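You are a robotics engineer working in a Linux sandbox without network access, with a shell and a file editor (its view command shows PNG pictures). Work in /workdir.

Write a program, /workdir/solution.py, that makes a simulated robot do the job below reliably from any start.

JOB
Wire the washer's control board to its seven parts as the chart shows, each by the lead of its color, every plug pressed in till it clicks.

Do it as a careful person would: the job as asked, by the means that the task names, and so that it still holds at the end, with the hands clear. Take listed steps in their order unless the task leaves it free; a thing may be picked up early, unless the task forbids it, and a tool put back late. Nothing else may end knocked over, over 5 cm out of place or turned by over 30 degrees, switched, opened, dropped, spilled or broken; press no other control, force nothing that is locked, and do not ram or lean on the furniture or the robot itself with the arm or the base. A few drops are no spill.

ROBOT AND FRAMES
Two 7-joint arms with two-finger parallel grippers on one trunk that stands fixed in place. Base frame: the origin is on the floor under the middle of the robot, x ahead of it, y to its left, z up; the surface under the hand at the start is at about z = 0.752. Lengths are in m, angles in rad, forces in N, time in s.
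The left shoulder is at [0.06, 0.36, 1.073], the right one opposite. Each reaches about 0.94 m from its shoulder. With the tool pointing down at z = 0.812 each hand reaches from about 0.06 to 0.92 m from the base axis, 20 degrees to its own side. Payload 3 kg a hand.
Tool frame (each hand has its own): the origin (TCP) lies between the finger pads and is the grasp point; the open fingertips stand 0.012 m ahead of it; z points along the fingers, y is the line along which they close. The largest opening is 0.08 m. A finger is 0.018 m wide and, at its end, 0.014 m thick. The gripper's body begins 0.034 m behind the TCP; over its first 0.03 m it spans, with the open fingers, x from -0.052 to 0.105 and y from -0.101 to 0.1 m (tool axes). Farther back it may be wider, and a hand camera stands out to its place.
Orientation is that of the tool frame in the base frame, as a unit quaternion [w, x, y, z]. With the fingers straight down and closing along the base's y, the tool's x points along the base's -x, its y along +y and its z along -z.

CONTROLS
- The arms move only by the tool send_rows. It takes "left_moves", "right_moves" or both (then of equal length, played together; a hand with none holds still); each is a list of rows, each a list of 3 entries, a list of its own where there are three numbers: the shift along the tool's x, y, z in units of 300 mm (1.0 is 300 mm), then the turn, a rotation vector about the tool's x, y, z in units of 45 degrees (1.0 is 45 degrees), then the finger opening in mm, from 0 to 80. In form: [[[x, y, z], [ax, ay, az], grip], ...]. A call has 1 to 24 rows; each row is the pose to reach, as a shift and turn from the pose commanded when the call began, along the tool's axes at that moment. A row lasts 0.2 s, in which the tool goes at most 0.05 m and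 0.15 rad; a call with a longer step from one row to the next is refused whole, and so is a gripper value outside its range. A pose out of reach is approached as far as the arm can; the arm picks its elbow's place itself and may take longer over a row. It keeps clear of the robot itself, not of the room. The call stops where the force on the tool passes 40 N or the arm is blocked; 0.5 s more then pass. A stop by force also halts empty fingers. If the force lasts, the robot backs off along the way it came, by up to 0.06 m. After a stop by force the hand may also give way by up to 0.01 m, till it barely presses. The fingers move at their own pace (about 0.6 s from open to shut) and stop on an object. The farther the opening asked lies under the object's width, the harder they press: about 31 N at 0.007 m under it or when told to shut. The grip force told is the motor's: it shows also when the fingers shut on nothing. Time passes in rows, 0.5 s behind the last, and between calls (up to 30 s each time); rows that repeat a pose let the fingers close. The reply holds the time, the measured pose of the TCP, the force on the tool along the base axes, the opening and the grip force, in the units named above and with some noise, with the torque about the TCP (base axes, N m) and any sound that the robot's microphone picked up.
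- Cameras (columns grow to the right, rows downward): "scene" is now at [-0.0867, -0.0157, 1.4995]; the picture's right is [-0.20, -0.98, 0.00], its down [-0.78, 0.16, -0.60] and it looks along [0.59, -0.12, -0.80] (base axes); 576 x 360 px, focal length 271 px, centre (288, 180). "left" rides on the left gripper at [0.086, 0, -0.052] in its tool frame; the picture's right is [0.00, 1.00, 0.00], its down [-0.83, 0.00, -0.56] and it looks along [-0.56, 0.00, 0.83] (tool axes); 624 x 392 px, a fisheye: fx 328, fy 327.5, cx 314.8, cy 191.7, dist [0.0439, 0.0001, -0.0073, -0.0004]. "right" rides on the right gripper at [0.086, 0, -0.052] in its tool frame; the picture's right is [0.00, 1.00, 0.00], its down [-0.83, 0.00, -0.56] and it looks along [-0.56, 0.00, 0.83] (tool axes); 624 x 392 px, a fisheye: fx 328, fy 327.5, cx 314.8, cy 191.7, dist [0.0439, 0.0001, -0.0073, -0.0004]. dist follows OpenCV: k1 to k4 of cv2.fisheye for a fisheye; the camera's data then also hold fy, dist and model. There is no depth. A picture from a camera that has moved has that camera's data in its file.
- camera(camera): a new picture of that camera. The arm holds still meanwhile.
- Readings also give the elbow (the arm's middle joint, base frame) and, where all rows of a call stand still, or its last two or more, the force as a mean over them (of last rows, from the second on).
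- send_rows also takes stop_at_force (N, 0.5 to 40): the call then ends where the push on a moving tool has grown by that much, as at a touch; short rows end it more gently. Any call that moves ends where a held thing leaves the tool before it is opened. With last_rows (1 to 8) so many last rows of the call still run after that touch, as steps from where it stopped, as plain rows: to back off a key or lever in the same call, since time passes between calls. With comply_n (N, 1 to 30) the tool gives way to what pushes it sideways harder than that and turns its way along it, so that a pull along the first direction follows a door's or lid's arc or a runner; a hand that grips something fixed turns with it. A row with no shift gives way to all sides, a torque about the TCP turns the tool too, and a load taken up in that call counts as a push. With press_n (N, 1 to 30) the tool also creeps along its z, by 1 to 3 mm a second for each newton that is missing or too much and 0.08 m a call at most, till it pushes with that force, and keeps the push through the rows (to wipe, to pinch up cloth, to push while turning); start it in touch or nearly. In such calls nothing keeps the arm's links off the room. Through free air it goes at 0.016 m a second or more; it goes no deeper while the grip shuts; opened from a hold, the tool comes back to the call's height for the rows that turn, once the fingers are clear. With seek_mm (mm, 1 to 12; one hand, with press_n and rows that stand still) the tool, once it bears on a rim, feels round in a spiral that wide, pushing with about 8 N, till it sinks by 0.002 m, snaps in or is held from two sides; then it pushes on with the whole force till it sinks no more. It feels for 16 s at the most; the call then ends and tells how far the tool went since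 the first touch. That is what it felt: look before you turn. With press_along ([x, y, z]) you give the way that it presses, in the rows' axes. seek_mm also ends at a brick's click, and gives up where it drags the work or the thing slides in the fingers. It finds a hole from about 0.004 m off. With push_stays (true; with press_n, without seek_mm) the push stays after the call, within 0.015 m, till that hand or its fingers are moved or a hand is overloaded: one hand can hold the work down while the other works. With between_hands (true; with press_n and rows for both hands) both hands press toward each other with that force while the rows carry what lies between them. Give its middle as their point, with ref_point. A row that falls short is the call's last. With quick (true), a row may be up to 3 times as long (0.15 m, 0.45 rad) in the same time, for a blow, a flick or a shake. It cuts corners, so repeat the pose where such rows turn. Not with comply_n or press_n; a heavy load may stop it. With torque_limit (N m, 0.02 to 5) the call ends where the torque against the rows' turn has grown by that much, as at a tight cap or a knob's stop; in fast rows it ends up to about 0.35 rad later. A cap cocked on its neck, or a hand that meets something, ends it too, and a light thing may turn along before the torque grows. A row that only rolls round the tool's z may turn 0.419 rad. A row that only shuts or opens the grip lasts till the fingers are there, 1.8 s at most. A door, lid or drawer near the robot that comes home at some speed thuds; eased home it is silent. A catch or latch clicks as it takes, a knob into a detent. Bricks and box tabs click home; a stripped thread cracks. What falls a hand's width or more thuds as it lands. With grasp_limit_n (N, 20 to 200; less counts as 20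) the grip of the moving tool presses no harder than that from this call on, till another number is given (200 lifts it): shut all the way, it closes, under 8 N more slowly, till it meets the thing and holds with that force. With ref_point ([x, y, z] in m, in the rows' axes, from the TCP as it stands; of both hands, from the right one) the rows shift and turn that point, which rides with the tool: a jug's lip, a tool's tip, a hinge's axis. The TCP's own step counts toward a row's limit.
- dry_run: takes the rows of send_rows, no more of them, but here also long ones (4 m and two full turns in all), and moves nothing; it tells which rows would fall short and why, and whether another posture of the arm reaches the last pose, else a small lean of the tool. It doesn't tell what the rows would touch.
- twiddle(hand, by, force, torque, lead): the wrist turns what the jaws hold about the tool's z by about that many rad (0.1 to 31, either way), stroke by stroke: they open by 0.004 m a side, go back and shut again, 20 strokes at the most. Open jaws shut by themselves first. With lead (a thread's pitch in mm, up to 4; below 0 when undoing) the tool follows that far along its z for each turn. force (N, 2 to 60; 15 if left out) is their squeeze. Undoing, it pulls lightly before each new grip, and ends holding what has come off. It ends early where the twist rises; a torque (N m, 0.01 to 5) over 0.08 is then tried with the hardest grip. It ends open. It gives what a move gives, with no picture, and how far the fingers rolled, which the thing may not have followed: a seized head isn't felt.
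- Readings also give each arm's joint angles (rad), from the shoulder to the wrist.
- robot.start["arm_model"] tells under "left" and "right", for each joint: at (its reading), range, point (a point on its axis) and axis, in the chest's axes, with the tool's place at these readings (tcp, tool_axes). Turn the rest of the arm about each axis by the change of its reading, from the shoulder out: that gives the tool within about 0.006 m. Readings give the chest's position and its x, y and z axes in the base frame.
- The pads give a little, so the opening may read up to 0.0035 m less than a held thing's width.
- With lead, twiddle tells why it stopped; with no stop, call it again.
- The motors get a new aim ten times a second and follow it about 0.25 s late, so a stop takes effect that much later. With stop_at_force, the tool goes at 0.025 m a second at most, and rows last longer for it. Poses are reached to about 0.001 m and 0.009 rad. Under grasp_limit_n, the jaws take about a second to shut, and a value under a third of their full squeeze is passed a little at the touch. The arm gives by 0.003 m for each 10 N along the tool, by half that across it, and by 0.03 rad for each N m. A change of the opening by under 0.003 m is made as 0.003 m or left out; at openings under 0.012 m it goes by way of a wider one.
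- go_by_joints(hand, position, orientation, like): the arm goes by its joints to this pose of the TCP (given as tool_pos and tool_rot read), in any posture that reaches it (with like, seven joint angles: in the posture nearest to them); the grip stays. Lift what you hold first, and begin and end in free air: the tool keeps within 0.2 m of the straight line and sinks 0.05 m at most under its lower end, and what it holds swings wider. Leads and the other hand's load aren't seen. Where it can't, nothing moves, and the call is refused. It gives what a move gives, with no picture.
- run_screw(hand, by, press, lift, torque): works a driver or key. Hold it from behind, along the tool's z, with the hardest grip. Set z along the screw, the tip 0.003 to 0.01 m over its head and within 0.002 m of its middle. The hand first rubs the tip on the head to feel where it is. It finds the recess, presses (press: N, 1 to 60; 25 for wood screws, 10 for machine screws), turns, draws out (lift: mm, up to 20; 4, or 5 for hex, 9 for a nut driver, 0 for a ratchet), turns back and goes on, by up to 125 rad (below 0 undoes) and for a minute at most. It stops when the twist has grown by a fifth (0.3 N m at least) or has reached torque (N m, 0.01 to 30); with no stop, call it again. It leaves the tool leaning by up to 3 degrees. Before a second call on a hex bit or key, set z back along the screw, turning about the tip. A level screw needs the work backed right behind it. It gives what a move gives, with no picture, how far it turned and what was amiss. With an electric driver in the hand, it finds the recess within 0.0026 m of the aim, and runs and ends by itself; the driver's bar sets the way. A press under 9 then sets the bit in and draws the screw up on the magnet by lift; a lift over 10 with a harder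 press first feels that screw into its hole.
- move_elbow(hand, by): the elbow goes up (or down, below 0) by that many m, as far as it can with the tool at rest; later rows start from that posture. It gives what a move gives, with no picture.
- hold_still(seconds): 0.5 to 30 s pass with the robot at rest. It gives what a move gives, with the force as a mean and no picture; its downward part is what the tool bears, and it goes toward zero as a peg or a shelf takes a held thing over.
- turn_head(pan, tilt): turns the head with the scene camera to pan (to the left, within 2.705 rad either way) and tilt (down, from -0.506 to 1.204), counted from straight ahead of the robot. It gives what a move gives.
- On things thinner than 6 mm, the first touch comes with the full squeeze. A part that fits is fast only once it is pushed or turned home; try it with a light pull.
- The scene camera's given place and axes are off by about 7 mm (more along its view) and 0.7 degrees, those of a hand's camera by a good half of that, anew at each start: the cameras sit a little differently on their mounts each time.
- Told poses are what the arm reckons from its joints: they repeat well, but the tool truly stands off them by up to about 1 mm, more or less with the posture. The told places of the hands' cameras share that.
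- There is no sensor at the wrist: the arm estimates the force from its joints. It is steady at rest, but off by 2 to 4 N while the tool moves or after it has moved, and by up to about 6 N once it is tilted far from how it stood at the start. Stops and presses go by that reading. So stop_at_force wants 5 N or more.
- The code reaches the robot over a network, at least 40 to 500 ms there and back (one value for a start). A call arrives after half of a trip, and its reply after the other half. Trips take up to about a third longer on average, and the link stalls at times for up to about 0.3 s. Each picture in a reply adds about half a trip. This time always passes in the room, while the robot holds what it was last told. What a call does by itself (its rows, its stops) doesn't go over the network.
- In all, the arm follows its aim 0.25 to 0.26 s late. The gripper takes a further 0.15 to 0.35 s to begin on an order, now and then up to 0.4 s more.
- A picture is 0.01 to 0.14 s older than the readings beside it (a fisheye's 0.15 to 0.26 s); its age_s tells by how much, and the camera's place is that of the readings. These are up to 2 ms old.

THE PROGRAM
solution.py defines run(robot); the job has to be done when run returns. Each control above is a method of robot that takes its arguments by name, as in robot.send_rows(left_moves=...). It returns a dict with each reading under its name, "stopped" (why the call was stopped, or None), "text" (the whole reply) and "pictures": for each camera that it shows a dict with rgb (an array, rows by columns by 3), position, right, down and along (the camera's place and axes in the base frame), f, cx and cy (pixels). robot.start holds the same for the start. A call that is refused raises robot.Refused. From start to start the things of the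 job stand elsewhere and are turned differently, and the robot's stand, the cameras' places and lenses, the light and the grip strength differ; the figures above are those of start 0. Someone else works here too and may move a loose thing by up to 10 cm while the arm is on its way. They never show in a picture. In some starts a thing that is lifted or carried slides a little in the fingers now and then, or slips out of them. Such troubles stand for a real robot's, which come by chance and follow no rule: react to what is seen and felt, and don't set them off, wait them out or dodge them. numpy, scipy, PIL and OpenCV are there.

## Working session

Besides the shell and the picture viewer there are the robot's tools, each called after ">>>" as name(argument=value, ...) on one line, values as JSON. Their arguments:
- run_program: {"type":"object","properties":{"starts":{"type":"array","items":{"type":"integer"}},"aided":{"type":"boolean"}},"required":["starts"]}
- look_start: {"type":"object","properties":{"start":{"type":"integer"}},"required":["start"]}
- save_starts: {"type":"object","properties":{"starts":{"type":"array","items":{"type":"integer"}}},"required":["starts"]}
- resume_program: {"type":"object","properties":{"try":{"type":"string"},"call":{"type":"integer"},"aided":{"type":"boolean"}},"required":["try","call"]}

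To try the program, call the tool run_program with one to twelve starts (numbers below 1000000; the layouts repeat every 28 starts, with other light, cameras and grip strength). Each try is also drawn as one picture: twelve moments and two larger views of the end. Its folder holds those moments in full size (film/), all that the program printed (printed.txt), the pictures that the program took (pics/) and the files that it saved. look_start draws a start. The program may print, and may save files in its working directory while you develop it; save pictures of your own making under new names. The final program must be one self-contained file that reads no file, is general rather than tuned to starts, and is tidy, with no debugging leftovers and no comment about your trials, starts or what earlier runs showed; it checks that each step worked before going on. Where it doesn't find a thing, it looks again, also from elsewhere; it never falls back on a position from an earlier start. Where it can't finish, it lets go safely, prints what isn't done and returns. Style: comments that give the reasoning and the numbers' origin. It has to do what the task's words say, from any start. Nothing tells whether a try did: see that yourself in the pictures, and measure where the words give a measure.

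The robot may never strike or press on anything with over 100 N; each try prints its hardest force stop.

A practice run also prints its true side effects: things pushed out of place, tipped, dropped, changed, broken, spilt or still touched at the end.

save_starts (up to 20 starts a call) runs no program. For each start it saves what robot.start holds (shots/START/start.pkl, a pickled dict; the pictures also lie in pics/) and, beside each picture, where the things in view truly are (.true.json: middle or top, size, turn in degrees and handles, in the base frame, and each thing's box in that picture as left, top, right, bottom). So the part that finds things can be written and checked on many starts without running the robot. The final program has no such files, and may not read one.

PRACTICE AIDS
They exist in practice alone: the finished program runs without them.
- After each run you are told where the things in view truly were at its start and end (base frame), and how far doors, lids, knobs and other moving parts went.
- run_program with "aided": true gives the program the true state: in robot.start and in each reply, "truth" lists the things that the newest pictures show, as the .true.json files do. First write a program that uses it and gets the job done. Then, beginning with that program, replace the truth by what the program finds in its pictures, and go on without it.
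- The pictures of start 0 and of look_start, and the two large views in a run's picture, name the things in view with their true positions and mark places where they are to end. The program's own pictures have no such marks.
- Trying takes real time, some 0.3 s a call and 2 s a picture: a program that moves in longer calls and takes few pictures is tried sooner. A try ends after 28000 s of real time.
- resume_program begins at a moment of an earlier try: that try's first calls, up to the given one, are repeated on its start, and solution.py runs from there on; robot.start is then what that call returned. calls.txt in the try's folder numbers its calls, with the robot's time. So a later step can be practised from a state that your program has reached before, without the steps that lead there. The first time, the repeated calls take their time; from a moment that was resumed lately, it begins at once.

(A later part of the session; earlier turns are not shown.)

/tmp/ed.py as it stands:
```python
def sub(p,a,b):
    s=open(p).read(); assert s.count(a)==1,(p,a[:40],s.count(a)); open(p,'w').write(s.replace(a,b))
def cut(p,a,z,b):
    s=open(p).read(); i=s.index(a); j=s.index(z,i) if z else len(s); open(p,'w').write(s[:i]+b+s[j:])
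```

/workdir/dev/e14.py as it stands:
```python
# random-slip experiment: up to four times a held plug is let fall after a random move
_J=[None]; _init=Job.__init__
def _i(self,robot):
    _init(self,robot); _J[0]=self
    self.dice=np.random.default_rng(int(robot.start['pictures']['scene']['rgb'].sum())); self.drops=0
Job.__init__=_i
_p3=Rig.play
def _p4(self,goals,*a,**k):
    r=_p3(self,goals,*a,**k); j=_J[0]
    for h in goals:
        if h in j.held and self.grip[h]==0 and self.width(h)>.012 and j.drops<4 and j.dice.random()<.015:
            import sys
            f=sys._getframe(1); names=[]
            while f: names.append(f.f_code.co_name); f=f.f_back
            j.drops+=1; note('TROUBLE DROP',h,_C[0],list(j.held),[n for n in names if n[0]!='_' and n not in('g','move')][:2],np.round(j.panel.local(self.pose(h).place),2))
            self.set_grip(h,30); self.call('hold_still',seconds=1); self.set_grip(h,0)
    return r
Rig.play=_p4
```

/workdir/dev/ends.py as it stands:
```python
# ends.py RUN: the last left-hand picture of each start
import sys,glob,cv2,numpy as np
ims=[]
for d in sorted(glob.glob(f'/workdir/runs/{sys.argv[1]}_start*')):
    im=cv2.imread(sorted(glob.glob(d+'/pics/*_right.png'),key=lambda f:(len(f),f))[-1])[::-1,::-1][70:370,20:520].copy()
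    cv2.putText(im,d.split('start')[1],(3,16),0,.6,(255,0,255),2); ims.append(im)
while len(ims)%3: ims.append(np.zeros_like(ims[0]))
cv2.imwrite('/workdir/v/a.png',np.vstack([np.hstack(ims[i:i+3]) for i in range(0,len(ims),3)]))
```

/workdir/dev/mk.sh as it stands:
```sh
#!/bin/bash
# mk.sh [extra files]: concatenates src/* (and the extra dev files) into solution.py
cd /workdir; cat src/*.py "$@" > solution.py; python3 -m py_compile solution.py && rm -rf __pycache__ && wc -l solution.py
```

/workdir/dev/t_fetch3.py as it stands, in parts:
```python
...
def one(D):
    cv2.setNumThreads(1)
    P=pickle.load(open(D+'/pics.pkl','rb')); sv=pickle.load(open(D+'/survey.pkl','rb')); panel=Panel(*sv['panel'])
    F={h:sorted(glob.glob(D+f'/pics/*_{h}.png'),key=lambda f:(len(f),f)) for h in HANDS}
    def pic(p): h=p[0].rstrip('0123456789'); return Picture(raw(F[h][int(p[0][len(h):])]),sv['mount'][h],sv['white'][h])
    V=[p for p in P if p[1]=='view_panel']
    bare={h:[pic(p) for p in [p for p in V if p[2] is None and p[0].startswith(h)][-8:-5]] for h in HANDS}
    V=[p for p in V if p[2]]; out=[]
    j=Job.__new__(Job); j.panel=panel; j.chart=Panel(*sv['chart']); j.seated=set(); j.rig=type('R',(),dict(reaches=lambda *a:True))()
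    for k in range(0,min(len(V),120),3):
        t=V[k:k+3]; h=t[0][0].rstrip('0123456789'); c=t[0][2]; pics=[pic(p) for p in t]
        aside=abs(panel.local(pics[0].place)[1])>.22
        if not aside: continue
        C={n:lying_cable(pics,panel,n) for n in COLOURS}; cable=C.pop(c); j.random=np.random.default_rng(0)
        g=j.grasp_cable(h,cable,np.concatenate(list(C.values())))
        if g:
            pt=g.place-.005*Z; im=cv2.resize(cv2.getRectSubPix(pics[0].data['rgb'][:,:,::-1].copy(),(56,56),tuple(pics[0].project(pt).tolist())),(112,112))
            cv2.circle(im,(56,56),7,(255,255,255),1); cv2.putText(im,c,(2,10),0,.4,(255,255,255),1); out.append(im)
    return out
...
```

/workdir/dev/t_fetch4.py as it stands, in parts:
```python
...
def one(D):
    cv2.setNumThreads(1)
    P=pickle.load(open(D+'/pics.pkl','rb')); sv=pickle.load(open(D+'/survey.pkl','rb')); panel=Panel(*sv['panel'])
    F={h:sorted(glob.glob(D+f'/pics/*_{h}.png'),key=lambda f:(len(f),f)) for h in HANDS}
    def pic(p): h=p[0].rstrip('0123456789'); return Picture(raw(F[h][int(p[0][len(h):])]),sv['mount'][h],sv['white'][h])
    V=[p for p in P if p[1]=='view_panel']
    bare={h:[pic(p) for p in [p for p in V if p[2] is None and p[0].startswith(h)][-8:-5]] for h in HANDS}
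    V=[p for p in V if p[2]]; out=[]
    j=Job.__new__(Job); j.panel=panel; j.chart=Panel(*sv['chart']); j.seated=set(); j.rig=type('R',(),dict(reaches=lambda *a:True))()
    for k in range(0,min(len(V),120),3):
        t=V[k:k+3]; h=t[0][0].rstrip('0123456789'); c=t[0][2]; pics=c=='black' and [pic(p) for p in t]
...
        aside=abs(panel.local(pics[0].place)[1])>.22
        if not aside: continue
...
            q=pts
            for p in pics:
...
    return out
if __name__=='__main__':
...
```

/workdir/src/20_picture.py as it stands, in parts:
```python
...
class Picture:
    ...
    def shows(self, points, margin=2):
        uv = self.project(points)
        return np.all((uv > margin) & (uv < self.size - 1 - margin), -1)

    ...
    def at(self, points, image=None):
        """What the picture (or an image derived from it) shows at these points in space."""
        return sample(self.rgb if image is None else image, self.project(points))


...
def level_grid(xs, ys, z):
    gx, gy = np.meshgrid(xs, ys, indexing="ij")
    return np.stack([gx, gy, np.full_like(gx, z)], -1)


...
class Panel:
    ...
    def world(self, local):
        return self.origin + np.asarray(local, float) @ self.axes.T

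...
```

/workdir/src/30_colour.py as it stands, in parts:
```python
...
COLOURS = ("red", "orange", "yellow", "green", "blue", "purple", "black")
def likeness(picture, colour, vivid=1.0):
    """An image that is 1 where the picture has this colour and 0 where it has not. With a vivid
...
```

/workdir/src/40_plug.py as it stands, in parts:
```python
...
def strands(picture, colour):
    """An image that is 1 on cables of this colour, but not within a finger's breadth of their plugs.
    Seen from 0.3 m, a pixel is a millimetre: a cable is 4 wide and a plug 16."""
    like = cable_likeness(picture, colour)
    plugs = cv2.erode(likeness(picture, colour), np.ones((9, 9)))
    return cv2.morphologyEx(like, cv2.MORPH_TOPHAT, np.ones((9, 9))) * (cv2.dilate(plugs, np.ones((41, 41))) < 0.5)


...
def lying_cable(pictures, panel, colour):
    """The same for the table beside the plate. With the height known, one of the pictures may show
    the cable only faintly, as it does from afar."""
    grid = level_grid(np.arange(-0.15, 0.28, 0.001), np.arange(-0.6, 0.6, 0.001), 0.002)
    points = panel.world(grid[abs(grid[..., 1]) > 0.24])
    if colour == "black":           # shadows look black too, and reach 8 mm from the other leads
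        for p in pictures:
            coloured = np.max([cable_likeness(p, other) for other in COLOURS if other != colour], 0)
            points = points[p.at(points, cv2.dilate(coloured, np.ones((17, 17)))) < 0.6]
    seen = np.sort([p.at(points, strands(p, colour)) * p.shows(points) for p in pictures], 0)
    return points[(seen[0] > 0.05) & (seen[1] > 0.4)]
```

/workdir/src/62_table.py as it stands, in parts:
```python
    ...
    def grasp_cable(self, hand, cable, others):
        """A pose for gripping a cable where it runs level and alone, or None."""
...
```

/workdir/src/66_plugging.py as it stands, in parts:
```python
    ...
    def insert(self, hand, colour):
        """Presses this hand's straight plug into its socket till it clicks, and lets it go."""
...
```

View /workdir/v/a.png

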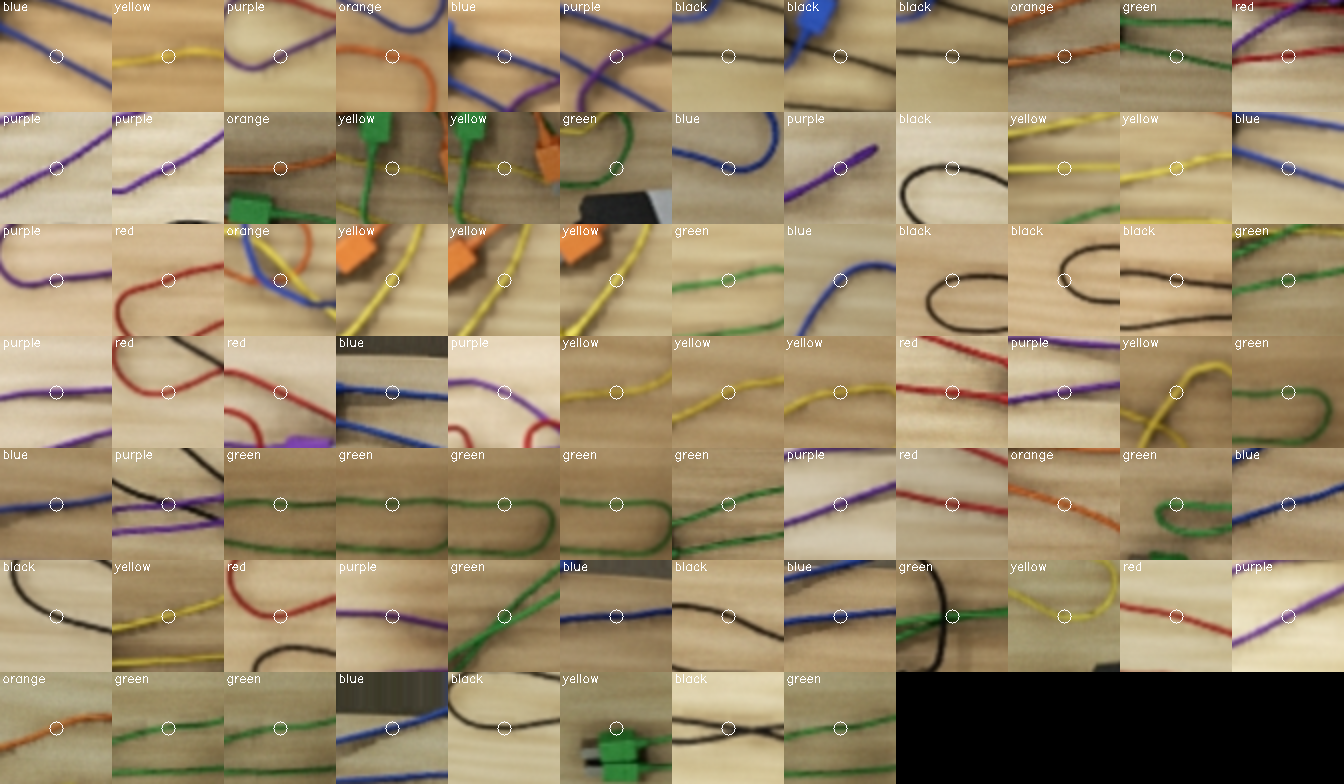

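```bash
cd /workdir && python3 - <<'E'
s=open('/workdir/dev/t_fetch3.py').read()
i=s.index("        C={n:")
s=s[:i].replace("pics=[pic(p) for p in t]\n","pics=c=='black' and [pic(p) for p in t]\n        if not pics: continue\n")+"""        O=np.concatenate([lying_cable(pics,panel,n) for n in COLOURS[:6]])
        grid=level_grid(np.arange(-0.15,0.28,0.001),np.arange(-0.6,0.6,0.001),0.002); pts=panel.world(grid[abs(grid[...,1])>.24])
        seen=np.sort([p.at(pts,strands(p,c))*p.shows(pts) for p in pics],0); pts=pts[(seen[0]>.05)&(seen[1]>.4)]; r=[]
        for viv,bl,th in ((1,1,2),(1.2,1,.6),(1.2,3,.5),(1,3,.4),(1,3,.6)):
            q=pts
            for p in pics:
                if len(q): q=q[p.at(q,cv2.dilate(cv2.blur(np.max([likeness(p,o,viv) for o in COLOURS[:6]],0),(bl,bl)),np.ones((17,17))))<th]
            j.random=np.random.default_rng(0); r.append(f"{len(q)}{'*' if j.grasp_cable(h,q,O) else ''}")
        if '*' in ''.join(r): out.append((D[-8:],t[0][0],r))
    return out
if __name__=='__main__':
    for r in sum(Pool(2).map(one,sorted(glob.glob('/workdir/runs/030_start*')),1),[]): print(*r)
"""
open('/workdir/dev/t_fetch4.py','w').write(s)
E
OMP_NUM_THREADS=1 timeout 570 python3 dev/t_fetch4.py
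```

```text
0_start1 left136 ['1568*', '0', '44', '41', '170*']
0_start1 left142 ['1437*', '0', '13', '10', '168*']
0_start1 right117 ['1177*', '600*', '608*', '610*', '630*']
0_start1 right123 ['1161*', '592*', '592*', '594*', '616*']
0_start1 right129 ['1191*', '637*', '638*', '640*', '656*']
_start10 right106 ['1800*', '469*', '1154*', '1154*', '1154*']
start100 left152 ['1171*', '19', '19', '19', '19']
start100 left158 ['1213*', '36', '36', '36', '36']
start100 left164 ['1025*', '22', '22', '22', '22']
start100 right87 ['928*', '490*', '928*', '928*', '928*']
start100 right93 ['918*', '243*', '918*', '918*', '918*']
start100 right99 ['933*', '506*', '933*', '933*', '933*']
_start12 right116 ['1054*', '744', '931*', '931*', '931*']
_start19 left117 ['1605*', '0', '5', '0', '78']
_start19 right125 ['815*', '72', '815*', '815*', '815*']
_start21 left112 ['721*', '0', '0', '0', '5']
_start21 left118 ['777*', '0', '2', '2', '5']
_start21 left124 ['807*', '0', '2', '2', '6']
_start21 right101 ['1227*', '976*', '1227*', '1227*', '1227*']
0_start3 left98 ['1464*', '0', '0', '0', '0']
0_start3 right93 ['1129*', '328*', '1129*', '1129*', '1129*']
0_start3 left131 ['797*', '5', '657*', '657*', '657*']
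0_start9 left123 ['1074*', '0', '0', '0', '0']
0_start9 left129 ['944*', '0', '0', '0', '0']
0_start9 left135 ['1121*', '0', '0', '0', '0']
0_start9 right86 ['1179*', '1179*', '1179*', '1179*', '1179*']
0_start9 right131 ['754*', '754*', '754*', '754*', '754*']
```

```bash
cd /workdir && cat > /tmp/edit.py <<'E'
import sys; sys.path.insert(0,'/workdir/dev')
from ed import sub,cut
p='/workdir/src/40_plug.py'
sub(p,'cv2.dilate(coloured, np.ones((17, 17)))) < 0.6]','cv2.dilate(cv2.blur(coloured, (3, 3)), np.ones((17, 17)))) < 0.5]')
E
python3 /tmp/edit.py; tail -14 src/40_plug.py; awk 'length>120{print FILENAME":"FNR}' src/*.py; dev/mk.sh dev/debug.py dev/e15.py dev/e14.py
```

```text
    return points[seen & (~fixed | (abs(v) > 0.24) | (u < -0.065))]


def lying_cable(pictures, panel, colour):
    """The same for the table beside the plate. With the height known, one of the pictures may show
    the cable only faintly, as it does from afar."""
    grid = level_grid(np.arange(-0.15, 0.28, 0.001), np.arange(-0.6, 0.6, 0.001), 0.002)
    points = panel.world(grid[abs(grid[..., 1]) > 0.24])
    if colour == "black":           # shadows look black too, and reach 8 mm from the other leads
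        for p in pictures:
            coloured = np.max([cable_likeness(p, other) for other in COLOURS if other != colour], 0)
            points = points[p.at(points, cv2.dilate(cv2.blur(coloured, (3, 3)), np.ones((17, 17)))) < 0.5]
    seen = np.sort([p.at(points, strands(p, colour)) * p.shows(points) for p in pictures], 0)
    return points[(seen[0] > 0.05) & (seen[1] > 0.4)]
1629 solution.py
```

>>> run_program(starts=[19,12,22,4], aided=true)

```text
start 19: the program ran to its end; ended at 3818 s after 1920 calls; force stops 0; side effects: none; picture: runs/032_start19/film.png
truly, at the start (base frame, m): yellow lead middle [0.57, 0.269, 0.743]; yellow plug middle [0.582, 0.166, 0.748], turned -71.0 degrees; yellow plug middle [0.622, 0.18, 0.748], turned -69.0 degrees; red lead middle [0.523, -0.481, 0.743]; red plug middle [0.527, -0.377, 0.748], turned -106.0 degrees; red plug middle [0.568, -0.387, 0.748], turned -107.0 degrees; purple lead middle [0.412, -0.441, 0.743]; purple plug middle [0.394, -0.338, 0.748], turned -91.0 degrees; purple plug middle [0.436, -0.339, 0.748], turned -88.0 degrees; blue lead middle [0.43, 0.315, 0.743]; blue plug middle [0.426, 0.211, 0.748], turned -83.0 degrees; blue plug middle [0.467, 0.218, 0.748], turned -58.0 degrees; green lead middle [0.719, 0.278, 0.743]; green plug middle [0.682, 0.181, 0.748], turned -98.0 degrees; green plug middle [0.723, 0.174, 0.748], turned -102.0 degrees; orange lead middle [0.478, 0.264, 0.745]
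truly, at the end (base frame, m): yellow lead middle [0.567, 0.061, 0.841]; yellow plug middle [0.505, -0.016, 0.784], turned -180.0 degrees; yellow plug middle [0.66, 0.086, 0.804], turned -179.0 degrees; red lead middle [0.597, -0.046, 0.823]; red plug middle [0.66, 0.024, 0.804], turned 0.0 degrees; red plug middle [0.505, -0.058, 0.784], turned 180.0 degrees; purple lead middle [0.57, -0.036, 0.803]; purple plug middle [0.66, -0.038, 0.804], turned 0.0 degrees; purple plug middle [0.505, 0.026, 0.784], turned 180.0 degrees; blue lead middle [0.587, -0.135, 0.799]; blue plug middle [0.66, -0.1, 0.804], turned 1.0 degrees; blue plug middle [0.505, -0.142, 0.784], turned 180.0 degrees; green lead middle [0.59, -0.167, 0.823]; green plug middle [0.66, -0.162, 0.804], turned -180.0 degrees; green plug middle [0.505, -0.226, 0.784], turned 0.0 degrees; orange lead middle [0.597, -0.128, 0.82]
All seven leads are plugged in.
Steps that failed on the way: 59. Plugs that slipped from the fingers: 5. Touches of an arm on the room: 0.

start 12: the program ran to its end; ended at 3670 s after 1806 calls; force stops 1, the hardest at 40 N; side effects: none; picture: runs/032_start12/film.png
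truly, at the start (base frame, m): yellow lead middle [0.662, 0.325, 0.744]; yellow plug middle [0.635, 0.229, 0.748], turned -74.0 degrees; yellow plug middle [0.677, 0.219, 0.748], turned -52.0 degrees; red lead middle [0.654, -0.475, 0.745]; red plug middle [0.583, -0.397, 0.748], turned -58.0 degrees; red plug middle [0.62, -0.379, 0.748], turned -63.0 degrees; purple lead middle [0.491, -0.483, 0.743]; purple plug middle [0.459, -0.384, 0.748], turned -84.0 degrees; purple plug middle [0.501, -0.38, 0.748], turned -81.0 degrees; blue lead middle [0.467, 0.281, 0.743]; blue plug middle [0.438, 0.182, 0.748], turned -98.0 degrees; blue plug middle [0.479, 0.178, 0.748], turned -94.0 degrees; green lead middle [0.7, 0.335, 0.744]; green plug middle [0.721, 0.233, 0.748], turned -69.0 degrees; green plug middle [0.753, 0.247, 0.748], turned -52.0 degrees; orange lead middle [0.548, 0.292, 0.743]
truly, at the end (base frame, m): yellow lead middle [0.65, 0.007, 0.81]; yellow plug middle [0.71, 0.086, 0.804], turned 0.0 degrees; yellow plug middle [0.555, -0.016, 0.784], turned -180.0 degrees; red lead middle [0.629, -0.002, 0.805]; red plug middle [0.71, 0.024, 0.804], turned 180.0 degrees; red plug middle [0.555, -0.058, 0.784], turned 0.0 degrees; purple lead middle [0.634, -0.002, 0.794]; purple plug middle [0.71, -0.038, 0.804], turned 180.0 degrees; purple plug middle [0.555, 0.026, 0.784], turned -180.0 degrees; blue lead middle [0.634, -0.085, 0.815]; blue plug middle [0.71, -0.1, 0.804], turned -180.0 degrees; blue plug middle [0.555, -0.142, 0.784], turned 0.0 degrees; green lead middle [0.626, -0.167, 0.804]; green plug middle [0.555, -0.226, 0.784], turned 0.0 degrees; green plug middle [0.71, -0.162, 0.804], turned -180.0 degrees; orange lead middle [0.631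, -0.157, 0.827]
All seven leads are plugged in.
Steps that failed on the way: 25. Plugs that slipped from the fingers: 3. Touches of an arm on the room: 0.

start 22: the program ran to its end; ended at 3567 s after 1993 calls; force stops 0; side effects: none; picture: runs/032_start22/film.png
truly, at the start (base frame, m): yellow lead middle [0.722, 0.302, 0.743]; yellow plug middle [0.683, 0.206, 0.748], turned -100.0 degrees; yellow plug middle [0.725, 0.199, 0.748], turned -98.0 degrees; red lead middle [0.625, -0.491, 0.743]; red plug middle [0.622, -0.387, 0.748], turned -103.0 degrees; red plug middle [0.664, -0.395, 0.748], turned -104.0 degrees; purple lead middle [0.556, -0.515, 0.743]; purple plug middle [0.542, -0.412, 0.748], turned -94.0 degrees; purple plug middle [0.584, -0.414, 0.748], turned -91.0 degrees; blue lead middle [0.512, 0.309, 0.743]; blue plug middle [0.489, 0.208, 0.748], turned -94.0 degrees; blue plug middle [0.531, 0.207, 0.748], turned -90.0 degrees; green lead middle [0.884, 0.261, 0.743]; green plug middle [0.853, 0.162, 0.748], turned -95.0 degrees; green plug middle [0.894, 0.158, 0.748], turned -99.0 degrees; orange lead middle [0.6, 0.299, 0.743]
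truly, at the end (base frame, m): yellow lead middle [0.689, 0.028, 0.803]; yellow plug middle [0.605, -0.016, 0.784], turned -180.0 degrees; yellow plug middle [0.76, 0.086, 0.804], turned 180.0 degrees; red lead middle [0.675, 0.011, 0.802]; red plug middle [0.76, 0.024, 0.804], turned 180.0 degrees; red plug middle [0.605, -0.058, 0.784], turned 1.0 degrees; purple lead middle [0.69, 0.036, 0.823]; purple plug middle [0.76, -0.038, 0.804], turned -180.0 degrees; purple plug middle [0.605, 0.026, 0.784], turned 0.0 degrees; blue lead middle [0.68, -0.092, 0.802]; blue plug middle [0.605, -0.142, 0.784], turned -180.0 degrees; blue plug middle [0.76, -0.1, 0.804], turned 0.0 degrees; green lead middle [0.684, -0.161, 0.791]; green plug middle [0.605, -0.227, 0.784], turned 0.0 degrees; green plug middle [0.76, -0.162, 0.804], turned 0.0 degrees; orange lead middle [0.695, -0.142, 0.814]
All seven leads are plugged in.
Steps that failed on the way: 53. Plugs that slipped from the fingers: 3. Touches of an arm on the room: 0.

start 4: the program ran to its end; ended at 4014 s after 2042 calls; force stops 1, the hardest at 55 N; side effects: none; picture: runs/032_start4/film.png
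truly, at the start (base frame, m): yellow lead middle [0.461, 0.43, 0.743]; yellow plug middle [0.442, 0.328, 0.748], turned -88.0 degrees; yellow plug middle [0.484, 0.329, 0.748], turned -86.0 degrees; red lead middle [0.39, -0.33, 0.743]; red plug middle [0.386, -0.226, 0.748], turned -101.0 degrees; red plug middle [0.427, -0.232, 0.748], turned -103.0 degrees; purple lead middle [0.309, -0.33, 0.743]; purple plug middle [0.295, -0.228, 0.748], turned -94.0 degrees; purple plug middle [0.337, -0.23, 0.748], turned -91.0 degrees; blue lead middle [0.324, 0.434, 0.744]; blue plug middle [0.265, 0.35, 0.748], turned -146.0 degrees; blue plug middle [0.303, 0.332, 0.748], turned -129.0 degrees; green lead middle [0.58, 0.415, 0.743]; green plug middle [0.532, 0.323, 0.748], turned -104.0 degrees; green plug middle [0.573, 0.311, 0.748], turned -108.0 degrees; orange lead middle [0.367, 0.438, 0.744]
truly, at the end (base frame, m): yellow lead middle [0.448, 0.158, 0.816]; yellow plug middle [0.51, 0.236, 0.804], turned 0.0 degrees; yellow plug middle [0.355, 0.134, 0.784], turned 180.0 degrees; red lead middle [0.442, 0.111, 0.859]; red plug middle [0.51, 0.174, 0.804], turned 0.0 degrees; red plug middle [0.355, 0.092, 0.784], turned 0.0 degrees; purple lead middle [0.402, 0.109, 0.835]; purple plug middle [0.355, 0.176, 0.784], turned 180.0 degrees; purple plug middle [0.51, 0.112, 0.804], turned -1.0 degrees; blue lead middle [0.426, 0.054, 0.821]; blue plug middle [0.355, 0.008, 0.784], turned 0.0 degrees; blue plug middle [0.51, 0.05, 0.804], turned -180.0 degrees; green lead middle [0.415, -0.018, 0.806]; green plug middle [0.355, -0.077, 0.784], turned 0.0 degrees; green plug middle [0.51, -0.012, 0.804], turned -1.0 degrees; orange lead middle [0.46, 0.019,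 0.819]
All seven leads are plugged in.
Steps that failed on the way: 39. Plugs that slipped from the fingers: 2. Touches of an arm on the room: 0.
```

```bash
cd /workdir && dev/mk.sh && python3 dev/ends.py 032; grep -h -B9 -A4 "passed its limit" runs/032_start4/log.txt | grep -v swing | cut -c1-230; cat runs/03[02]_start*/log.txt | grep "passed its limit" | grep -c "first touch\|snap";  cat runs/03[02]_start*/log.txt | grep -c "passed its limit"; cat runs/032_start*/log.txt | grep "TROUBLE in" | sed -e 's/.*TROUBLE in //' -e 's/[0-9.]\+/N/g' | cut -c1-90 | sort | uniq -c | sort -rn
```

```text
1475 solution.py
 182.5 #100    play left miss [ 2.   0.6 13.3] [-0.004 -0.01   0.001]
 187.9 #103 TWINNED green
 210.0 #115 lying ('left', 0.08, 0.33) [(1.0, 'orange', [0.426, 0.361, 4.813]), (1.0, 'blue', [0.305, 0.337, 4.332]), (1.5, 'yellow', [0.457, 0.333, 4.758]), (1.5, 'yellow', [0.441, 0.335, 4.728]), (2.0, 'orange', [0.366, 0.33, 4.
 210.0 #115 plan ('orange', array([0.4261, 0.3612, 4.813 ]), array([0.006 , 0.0166, 0.7854])) dry runs 0
 210.0 #115 take left orange [0.4261 0.3612 4.813 ]
 216.0 #118    fit take ['left28'] 0.78 start [0.4261 0.3612 4.813 ] -> [0.4257 0.3608 4.8259]
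 222.4 #121    send_rows ['l'] stopped: stopped in row 13 (left hand): TOUCH heard: None [-1. -0. -0.] [-0.  2.  0.] []
 222.4 #121    play left miss [0.8 0.3 2.4] [-0.     0.006  0.004]
 225.3 #123    shut left 15.4
 226.6 #124    send_rows ['l'] stopped: stopped in row 3 (left hand): the force on the tool passed its limit at 55 N (the readings are from after the stop) heard: None [-1. -0. -3.] [-0.  1. -0.] ['stops so far: 1, the hardest at 
 226.6 #124    play left miss [37.2 20.6 -0.9] [ 0.    -0.004  0.005] [-1.4, -0.4, -3.0] [0.291, 0.468, -0.522, 2.574, 1.431, 1.03, 0.157] stopped in row 3 (left hand): the force on the tool passed i
 245.2 #134 lying ('left', 0.08, 0.33) [(0.0, 'yellow', [0.435, 0.334, 4.951]), (0.0, 'yellow', [0.49, 0.338, 4.913]), (0.0, 'blue', [0.321, 0.33, 4.097]), (0.0, 'blue', [0.272, 0.353, 3.917]), (2.0, 'orange', [0.484, 0.439, 2.563
 245.2 #134 plan ('yellow', array([0.435 , 0.3339, 4.951 ]), array([0.006 , 0.0166, 0.7854])) dry runs 0
 245.2 #134 pick left yellow [0.435  0.3339 4.951 ] [0.006  0.0166 0.7854]
1
11
     47 take : something lies in the fingers' way
     46 pick : something lies in the fingers' way
     40 let_hang : stopped in row N (left hand): the arm was blocked (arm near the other arm); the
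     17 let_hang : the left hand fell short by N m and N rad
     12 fetch : something lies in the fingers' way
     11 step_back : stopped in row N (left hand): the arm was blocked (arm near the other arm); th
     10 catch : the hanging plug cannot be reached
      6 catch : no plug hangs there
      4 take : the fingers did not close on the plug alone
      4 pick : the fingers did not close on the plug alone
      3 take : the plug is no longer where it was
      3 step_back : the left hand fell short by N m and N rad
      3 pick : the plug is no longer where it was
      2 straighten : the nose was missed
      2 insert : the plug slipped out on the way
      2 insert : the plug did not click
      2 fetch : the left hand fell short by N m and N rad
      2 fetch : the cable was missed
      1 straighten : stopped in row N (left hand): the held thing left the tool; the commanded pos
      1 insert : the right hand fell short by N m and N rad
      1 insert : the left hand fell short by N m and N rad
      1 insert : stopped in row N (left hand): the held thing left the tool; the commanded pose is
```

View /workdir/v/a.png

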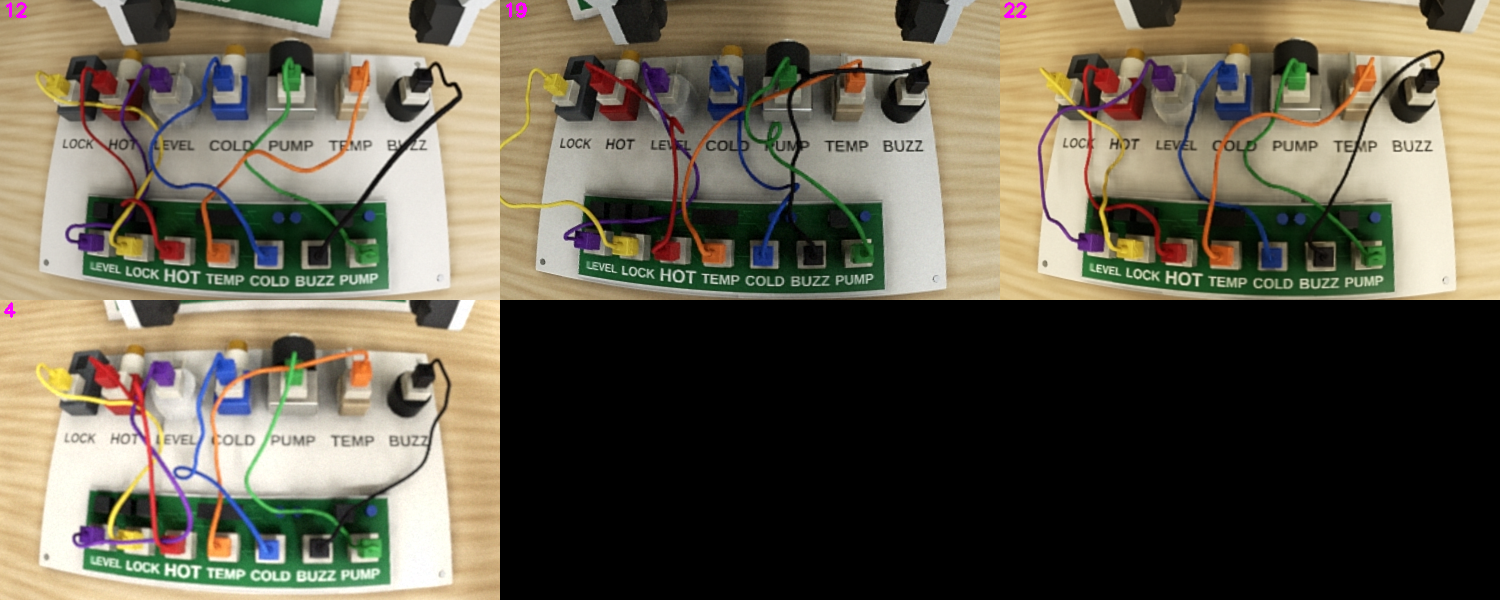

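```bash
cd /workdir && ls && wc -l src/* solution.py && grep -c let_hang runs/032_start*/log.txt; grep let_hang runs/032_start*/log.txt | head -30
```

```text
dev
keep
pics
runs
shots
solution.py
src
start0
v
    77 src/10_head.py
   182 src/20_picture.py
    30 src/30_colour.py
    36 src/35_chart.py
   187 src/40_plug.py
    99 src/45_arm.py
   166 src/50_rig.py
   118 src/60_job.py
   184 src/62_table.py
   103 src/64_hands.py
   139 src/66_plugging.py
   154 src/68_order.py
  1475 solution.py
  2950 total
runs/032_start12/log.txt:0
runs/032_start19/log.txt:83
runs/032_start22/log.txt:34
runs/032_start4/log.txt:1
runs/032_start19/log.txt:2859.3 #1420 let_hang left
runs/032_start19/log.txt:3441.9 #1710 let_hang left
runs/032_start19/log.txt:3444.2 #1711  TROUBLE in let_hang : the left hand fell short by 0.104 m and 0.70 rad
runs/032_start19/log.txt:3444.2 #1711 let_hang left
runs/032_start19/log.txt:3445.2 #1712  TROUBLE in let_hang : stopped in row 1 (left hand): the arm was blocked (arm near the other arm); the commanded pose is now the measured one
runs/032_start19/log.txt:3445.2 #1712 let_hang left
runs/032_start19/log.txt:3446.2 #1713  TROUBLE in let_hang : stopped in row 1 (left hand): the arm was blocked (arm near the other arm); the commanded pose is now the measured one
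runs/032_start19/log.txt:3446.2 #1713 let_hang left
runs/032_start19/log.txt:3447.2 #1714  TROUBLE in let_hang : stopped in row 1 (left hand): the arm was blocked (arm near the other arm); the commanded pose is now the measured one
runs/032_start19/log.txt:3447.2 #1714 let_hang left
runs/032_start19/log.txt:3448.2 #1715  TROUBLE in let_hang : stopped in row 1 (left hand): the arm was blocked (arm near the other arm); the commanded pose is now the measured one
runs/032_start19/log.txt:3448.2 #1715 let_hang left
runs/032_start19/log.txt:3449.2 #1716  TROUBLE in let_hang : stopped in row 1 (left hand): the arm was blocked (arm near the other arm); the commanded pose is now the measured one
runs/032_start19/log.txt:3449.2 #1716 let_hang left
runs/032_start19/log.txt:3450.2 #1717  TROUBLE in let_hang : stopped in row 1 (left hand): the arm was blocked (arm near the other arm); the commanded pose is now the measured one
runs/032_start19/log.txt:3450.2 #1717 let_hang left
runs/032_start19/log.txt:3451.2 #1718  TROUBLE in let_hang : stopped in row 1 (left hand): the arm was blocked (arm near the other arm); the commanded pose is now the measured one
runs/032_start19/log.txt:3451.2 #1718 let_hang left
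runs/032_start19/log.txt:3452.2 #1719  TROUBLE in let_hang : stopped in row 1 (left hand): the arm was blocked (arm near the other arm); the commanded pose is now the measured one
runs/032_start19/log.txt:3452.2 #1719 let_hang left
runs/032_start19/log.txt:3453.2 #1720  TROUBLE in let_hang : stopped in row 1 (left hand): the arm was blocked (arm near the other arm); the commanded pose is now the measured one
runs/032_start19/log.txt:3453.2 #1720 let_hang left
runs/032_start19/log.txt:3454.2 #1721  TROUBLE in let_hang : stopped in row 1 (left hand): the arm was blocked (arm near the other arm); the commanded pose is now the measured one
runs/032_start19/log.txt:3454.2 #1721 let_hang left
runs/032_start19/log.txt:3455.2 #1722  TROUBLE in let_hang : stopped in row 1 (left hand): the arm was blocked (arm near the other arm); the commanded pose is now the measured one
runs/032_start19/log.txt:3455.2 #1722 let_hang left
runs/032_start19/log.txt:3456.2 #1723  TROUBLE in let_hang : stopped in row 1 (left hand): the arm was blocked (arm near the other arm); the commanded pose is now the measured one
runs/032_start19/log.txt:3456.2 #1723 let_hang left
runs/032_start19/log.txt:3457.2 #1724  TROUBLE in let_hang : stopped in row 1 (left hand): the arm was blocked (arm near the other arm); the commanded pose is now the measured one
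runs/032_start19/log.txt:3457.2 #1724 let_hang left
```

```bash
cd /workdir && cat src/64_hands.py src/68_order.py
```

```text
    # ------------------------------------------------------------------------ between the hands

    def high_place(self, hand):
        """Where this hand's plug is worked on while the other end hangs free. Both arms reach
        every pose that is needed within these bounds."""
        x, y, _ = self.panel.origin
        return np.array([np.clip(x + 0.03, 0.48, 0.58), np.clip(y + SIDE[hand] * 0.24, -0.27, 0.27), 1.26])

    def straighten(self, hand, colour, tip):
        """Takes the plug anew from behind, while the other hand holds its nose at tip."""
        rig, vise, side = self.rig, OTHER[hand], SIDE[hand]
        # The vise's fingertips stay 4 mm off the body, twice what the pictures may be off.
        plug = Pose(tip + side * (NOSE_LENGTH + 0.002) * Y, attitude(side * 90, -90))
        level = Pose(tip, attitude(-side * 90, -90))
        upright, back = spun(level, -side * rad(90) * Z), -side * Y
        rig.grip[vise] = 34
        rig.move(0.035, **{hand: [hand_for(plug, self.held[hand])], vise: [upright.shifted(0.2 * back)]})
        try:
            rig.move(**{vise: [upright.shifted(0.045 * back)]})
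            # The plug may have slid in the fingers, so both cameras look how it sits now.
            tool, views = rig.pose(hand), [(p, likeness(p, colour)) for p in [rig.look(camera) for camera in HANDS]]
            _, _, self.held[hand] = fit_plug(views, lambda values: tool @ gripped(values), self.held[hand],
                                             np.array([0.004, 0.004, 0.2]), trust=0.01)
            rig.move(0.015, **{hand: [hand_for(plug, self.held[hand])], vise: [upright.shifted(0.02 * back)]})
            rig.move(0.015, **{vise: [upright]})
            rig.set_grip(vise, 0)
            if not NOSE_NARROW - 0.002 < rig.width(vise) < BODY - 0.0015:       # the pads give about 1 mm
                raise Trouble("the nose was missed")
            rig.set_grip(hand, 32)
            # The width tells how the nose is rolled; its wide side has to end up along the tool's x.
            jaws = upright if rig.width(vise) > (NOSE_WIDE + NOSE_NARROW) / 2 - 0.001 else level
            rig.move(**{hand: [hand_for(plug, in_hand(0))], vise: [jaws]})
            self.held[hand] = in_hand(0)
            if not self.shut_on_body(hand):
                raise Trouble("the plug was missed in the vise")
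            self.straight.add(hand)
        finally:
            rig.set_grip(hand, 0)
            rig.set_grip(vise, 34)
            off_nose = rig.pose(vise).shifted(0.02 * back)
            rig.move(**{vise: [off_nose, upright.shifted(0.045 * back), upright.shifted(0.16 * back)]})

    def grasp_in_air(self, hand, plug):
        """The handiest way to take a hanging plug, as (the pose before, the grasp, held)."""
        ways = []
        for slant in (52, 40):          # at more slant, the hand's camera would meet the vise
            for quarter in range(4):
                held, face = in_hand(slant, 0.003), spun(plug, quarter * rad(90) * Z)
                grasp = hand_for(face, held)
                x, _, z = grasp.axes[2]         # the way the cable rises, in the tool frame
                if (z > -0.2 or x < z) and self.has_room(grasp):       # it passes the hand's back
                    cost = apart(grasp, Pose(grasp.place, attitude(-SIDE[hand] * 70, 52)))[1] + (slant < 50) / 2
                    ways.append((cost, grasp.shifted(0.05 * face.axes[:, 0]), grasp, held))
        for _, before, grasp, held in sorted(ways, key=lambda way: way[0]):
            if self.rig.reaches(hand, [before, grasp]):
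                return before, grasp, held
        raise Trouble("the hanging plug cannot be reached")

    def catch(self, hand, colour):
        """Takes the plug that hangs from the other hand. Their backs face each other, so the cable
        will run between them in a plain arch, without a twist."""
        rig, other, side = self.rig, OTHER[hand], SIDE[hand]
        top = self.high_place(other)
        guess = top + [0, side * 0.02, -0.28]
        # A plug that was held before hangs askew from a kink; further tries turn it another way.
        facing = side * (90, 90, 20, -50, 150)[self.tries["catch", colour] % 5]
        self.tries["catch", colour] += 1
        rig.grip[hand] = 70
        # Down first, then round: the other way the cable would wind round a finger.
        closing = rig.pose(other).axes[:, 1]
        yaw = np.degrees(np.arctan2(-closing[0], closing[1]))
        wait = Pose(guess + [-0.03, side * 0.26, 0.1], attitude(-side * 50, 40))
        rig.move(0.035, **{other: [Pose(top, attitude(yaw, 0)), Pose(top, attitude(facing, 0))], hand: [wait, wait]})
        views = [(p, likeness(p, colour)) for p in [rig.view(hand, guess, 0.2, -side * yaw, 45) for yaw in (50, 90)]]
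        span = np.arange(-0.09, 0.091, 0.003)
        plug, score, values = loose_plug(views, guess + np.stack(np.meshgrid(span, span, span), -1).reshape(-1, 3))
        if score < 0.5:
            raise Trouble("no plug hangs there")
        before = self.grasp_in_air(hand, plug)[0]
        rig.move(**{hand: [before.shifted(0.04 * unit(before.place - plug.place)), before]})
        picture = rig.look(hand)
        plug, _, _ = fit_plug(views + [(picture, likeness(picture, colour))], loose, values, LOOSE_SPREAD)
        before, grasp, held = self.grasp_in_air(hand, plug)
        rig.grip[hand] = 44
        rig.move(0.02, **{hand: [before, grasp]})
        if not self.shut_on_body(hand):
            rig.set_grip(hand, 44)
            rig.move(**{hand: [before]})
            raise Trouble("the hanging plug was missed")
        self.held[hand] = held

    def let_hang(self, hand):
        """Lowers this hand's plug till it nearly hangs from the other hand, and lets it go."""
        rig, other, side = self.rig, OTHER[hand], SIDE[hand]
        top, mine, theirs = self.high_place(other), attitude(-side * 90, 0), attitude(side * 90, 25)
        x, y, _ = (rig.pose(hand).place + rig.pose(other).place) / 2
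        rig.move(0.03, **{hand: [Pose([x, y + side * 0.09, 1.1], mine)],
                          other: [Pose([x, y - side * 0.09, 1.1], theirs)]})
        # A cable that is looped round a finger comes taut early; the plug is then let go there.
        rig.play({hand: Pose(top + [0, side * 0.14, -0.2], mine), other: Pose(top, theirs)}, 0.01, stop_at_force=10)
        self.release(hand, 50)
        rig.move(**{hand: [rig.pose(hand).shifted([0, side * 0.14, 0.04])]})

    # ------------------------------------------------------------------------ the order of work

    def advance(self, colour):
        """Does the next step on this lead, whatever became of the last; False when there is none."""
        rig = self.rig
        for hand in list(self.held):
            if self.has_lost_plug(hand):
                self.slips += 1
                self.release(hand, 40)
        holders = list(self.held)
        seated = [hand for hand in HANDS if self.socket_of(hand, colour) in self.seated]
        if not holders:
            if len(seated) != 1:
                return False
            self.unplug(seated[0], colour)
            return True
        hand, side = holders[0], SIDE[holders[0]]
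        if hand in self.straight and (seated or len(holders) == 2):
            self.insert(hand, colour)
        elif len(holders) == 2:
            self.let_hang(hand)
        elif seated:
            # 0.22 m over the seated plug, the cable is still slack and the hands clear the panel.
            _, v, height = SOCKETS[self.socket_of(seated[0], colour)]
            tip = self.panel.world([0.075, v - side * 0.03, height + 0.22])
            holder = Pose(tip + side * 0.03 * Y, attitude(side * 90, -38))
            tip += rig.arms[hand].within_reach(holder).place - holder.place
            if rig.pose(hand).axes[1, 2] * side > -0.4:         # not yet facing the other hand
                rig.move(**{OTHER[hand]: [Pose(tip + [-0.02, -side * 0.25, 0.04], attitude(0, 0))]})
                halfway = rig.arms[hand].within_reach(Pose(tip + [0, side * 0.06, -0.02], attitude(0, 0)))
                rig.move(0.035, **{hand: [halfway]})
            self.straighten(hand, colour, tip)
        elif hand in self.straight or self.held[hand] is None:
            self.catch(OTHER[hand], colour)
        else:
            self.straighten(hand, colour, self.high_place(hand))
        return True

    def step_back(self, colour):
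        """Gives up one grip, so that the lead gets into a simpler state."""
        rig, hand = self.rig, next(iter(self.held))
        if len(self.held) == 2:
            self.let_hang(hand)
        elif self.seated & set(self.wiring[colour]):
            # The seated end ties the lead to the panel, so the plug is set down between the rows.
            over = Pose(self.panel.world([0.075, SOCKETS[list(self.wiring[colour]), 1].mean(), 0.2]), attitude(0, 0))
            rig.park(OTHER[hand])
            rig.play({hand: rig.arms[hand].within_reach(over)})
            rig.feel(hand, rig.pose(hand).shifted(-0.11 * Z), 8)
            self.release(hand, 40)
        else:
            self.lay_down(hand)

    def wire(self, colour):
        """Works on a lead till both its ends are seated or neither is held, and empties the hands."""
        troubles = 0
        for _ in range(40):         # a lead takes five steps if all goes well
            try:
                if troubles >= 5 and self.held:
                    troubles = 0
                    self.step_back(colour)
                elif self.must_stop() or not self.advance(colour):
                    break
            except Trouble:
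                troubles += 1
                self.setbacks += 1
                # Parking restores an arm's posture, but a hand that the cable ties has to stay.
                tied = len(self.held) == 2 or self.seated & set(self.wiring[colour])
                if troubles % 2 == 0:
                    self.rig.park(*[hand for hand in HANDS if not (tied and hand in self.held)])
        for _ in range(4):
            if self.held:
                with suppress(Trouble):
                    self.step_back(colour)
        for hand in list(self.held):
            self.release(hand, 40)
        self.rig.park(*HANDS)

    def must_stop(self):
        """After four times the three minutes that each lead needs, or where the room is narrower than reckoned."""
        return self.rig.reading["time"] > 5000 or self.rig.bumps > 8

    def open_leads(self):
        return [colour for colour in COLOURS if not self.seated >= set(self.wiring[colour])]

    def loose_leads(self):
        return [colour for colour in COLOURS if not self.seated & set(self.wiring[colour])]

    def retrieve(self, colour, hands, anywhere):
        """Lets the hands try to fetch a lead that is still loose, till one has done it."""
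        for hand in hands:
            for _ in range(3):
                try:
                    if colour not in self.loose_leads() or self.must_stop() or self.fetch(hand, colour, anywhere):
                        return
                    break
                except Trouble:
                    self.setbacks += 1
                finally:
                    self.rig.park(hand)

    def wire_side(self, hand, u, v):
        """Wires the leads that this hand finds round (u, v)."""
        for _ in range(10):
            if not self.loose_leads() or self.must_stop():
                break
            plan = self.plan_grasp(hand, self.lying_near(hand, u, v))
            if not plan:
                break
            colour = plan[0]
            try:
                self.pick(hand, *plan)
            except Trouble:
                self.setbacks += 1
            if self.held:
                self.wire(colour)
                self.retrieve(colour, (hand, OTHER[hand]), anywhere=False)
            elif self.tries[colour] % 3 == 2:       # its plugs lie badly: laid out anew, they may lie better
                self.rig.park(hand)
                self.retrieve(colour, [hand], anywhere=True)
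            self.rig.park(hand)
        self.rig.park(hand)

    def wire_all(self):
        """The leads lie to both sides of the panel; later rounds look from nearer and farther too."""
        for u, v in ((0.08, 0.33), (0.0, 0.2), (0.15, 0.45)) * 2:
            for hand in HANDS:
                self.wire_side(hand, u, SIDE[hand] * v)
            self.inspect()
            for colour in self.open_leads():
                self.wire(colour)
                self.retrieve(colour, self.random.permutation(HANDS).tolist(), anywhere=True)
            if self.must_stop() or not (self.open_leads() or self.doubtful):
                return


def run(robot):
    job = Job(robot)
    try:
        job.survey()
        job.wire_all()
    except Trouble as trouble:
        print("Stopped:", trouble)
    if job.wiring is None:
        print("Not done: no lead is plugged in.")
    elif job.open_leads():
        print("Not done: these leads are not plugged in at both ends:", ", ".join(job.open_leads()))
    elif job.doubtful:
        print("Not sure that every plug still sits fast.")
    else:
        print("All seven leads are plugged in.")
    print(f"Steps that failed on the way: {job.setbacks}. Plugs that slipped from the fingers: {job.slips}. "
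          f"Touches of an arm on the room: {job.rig.bumps}.")
```

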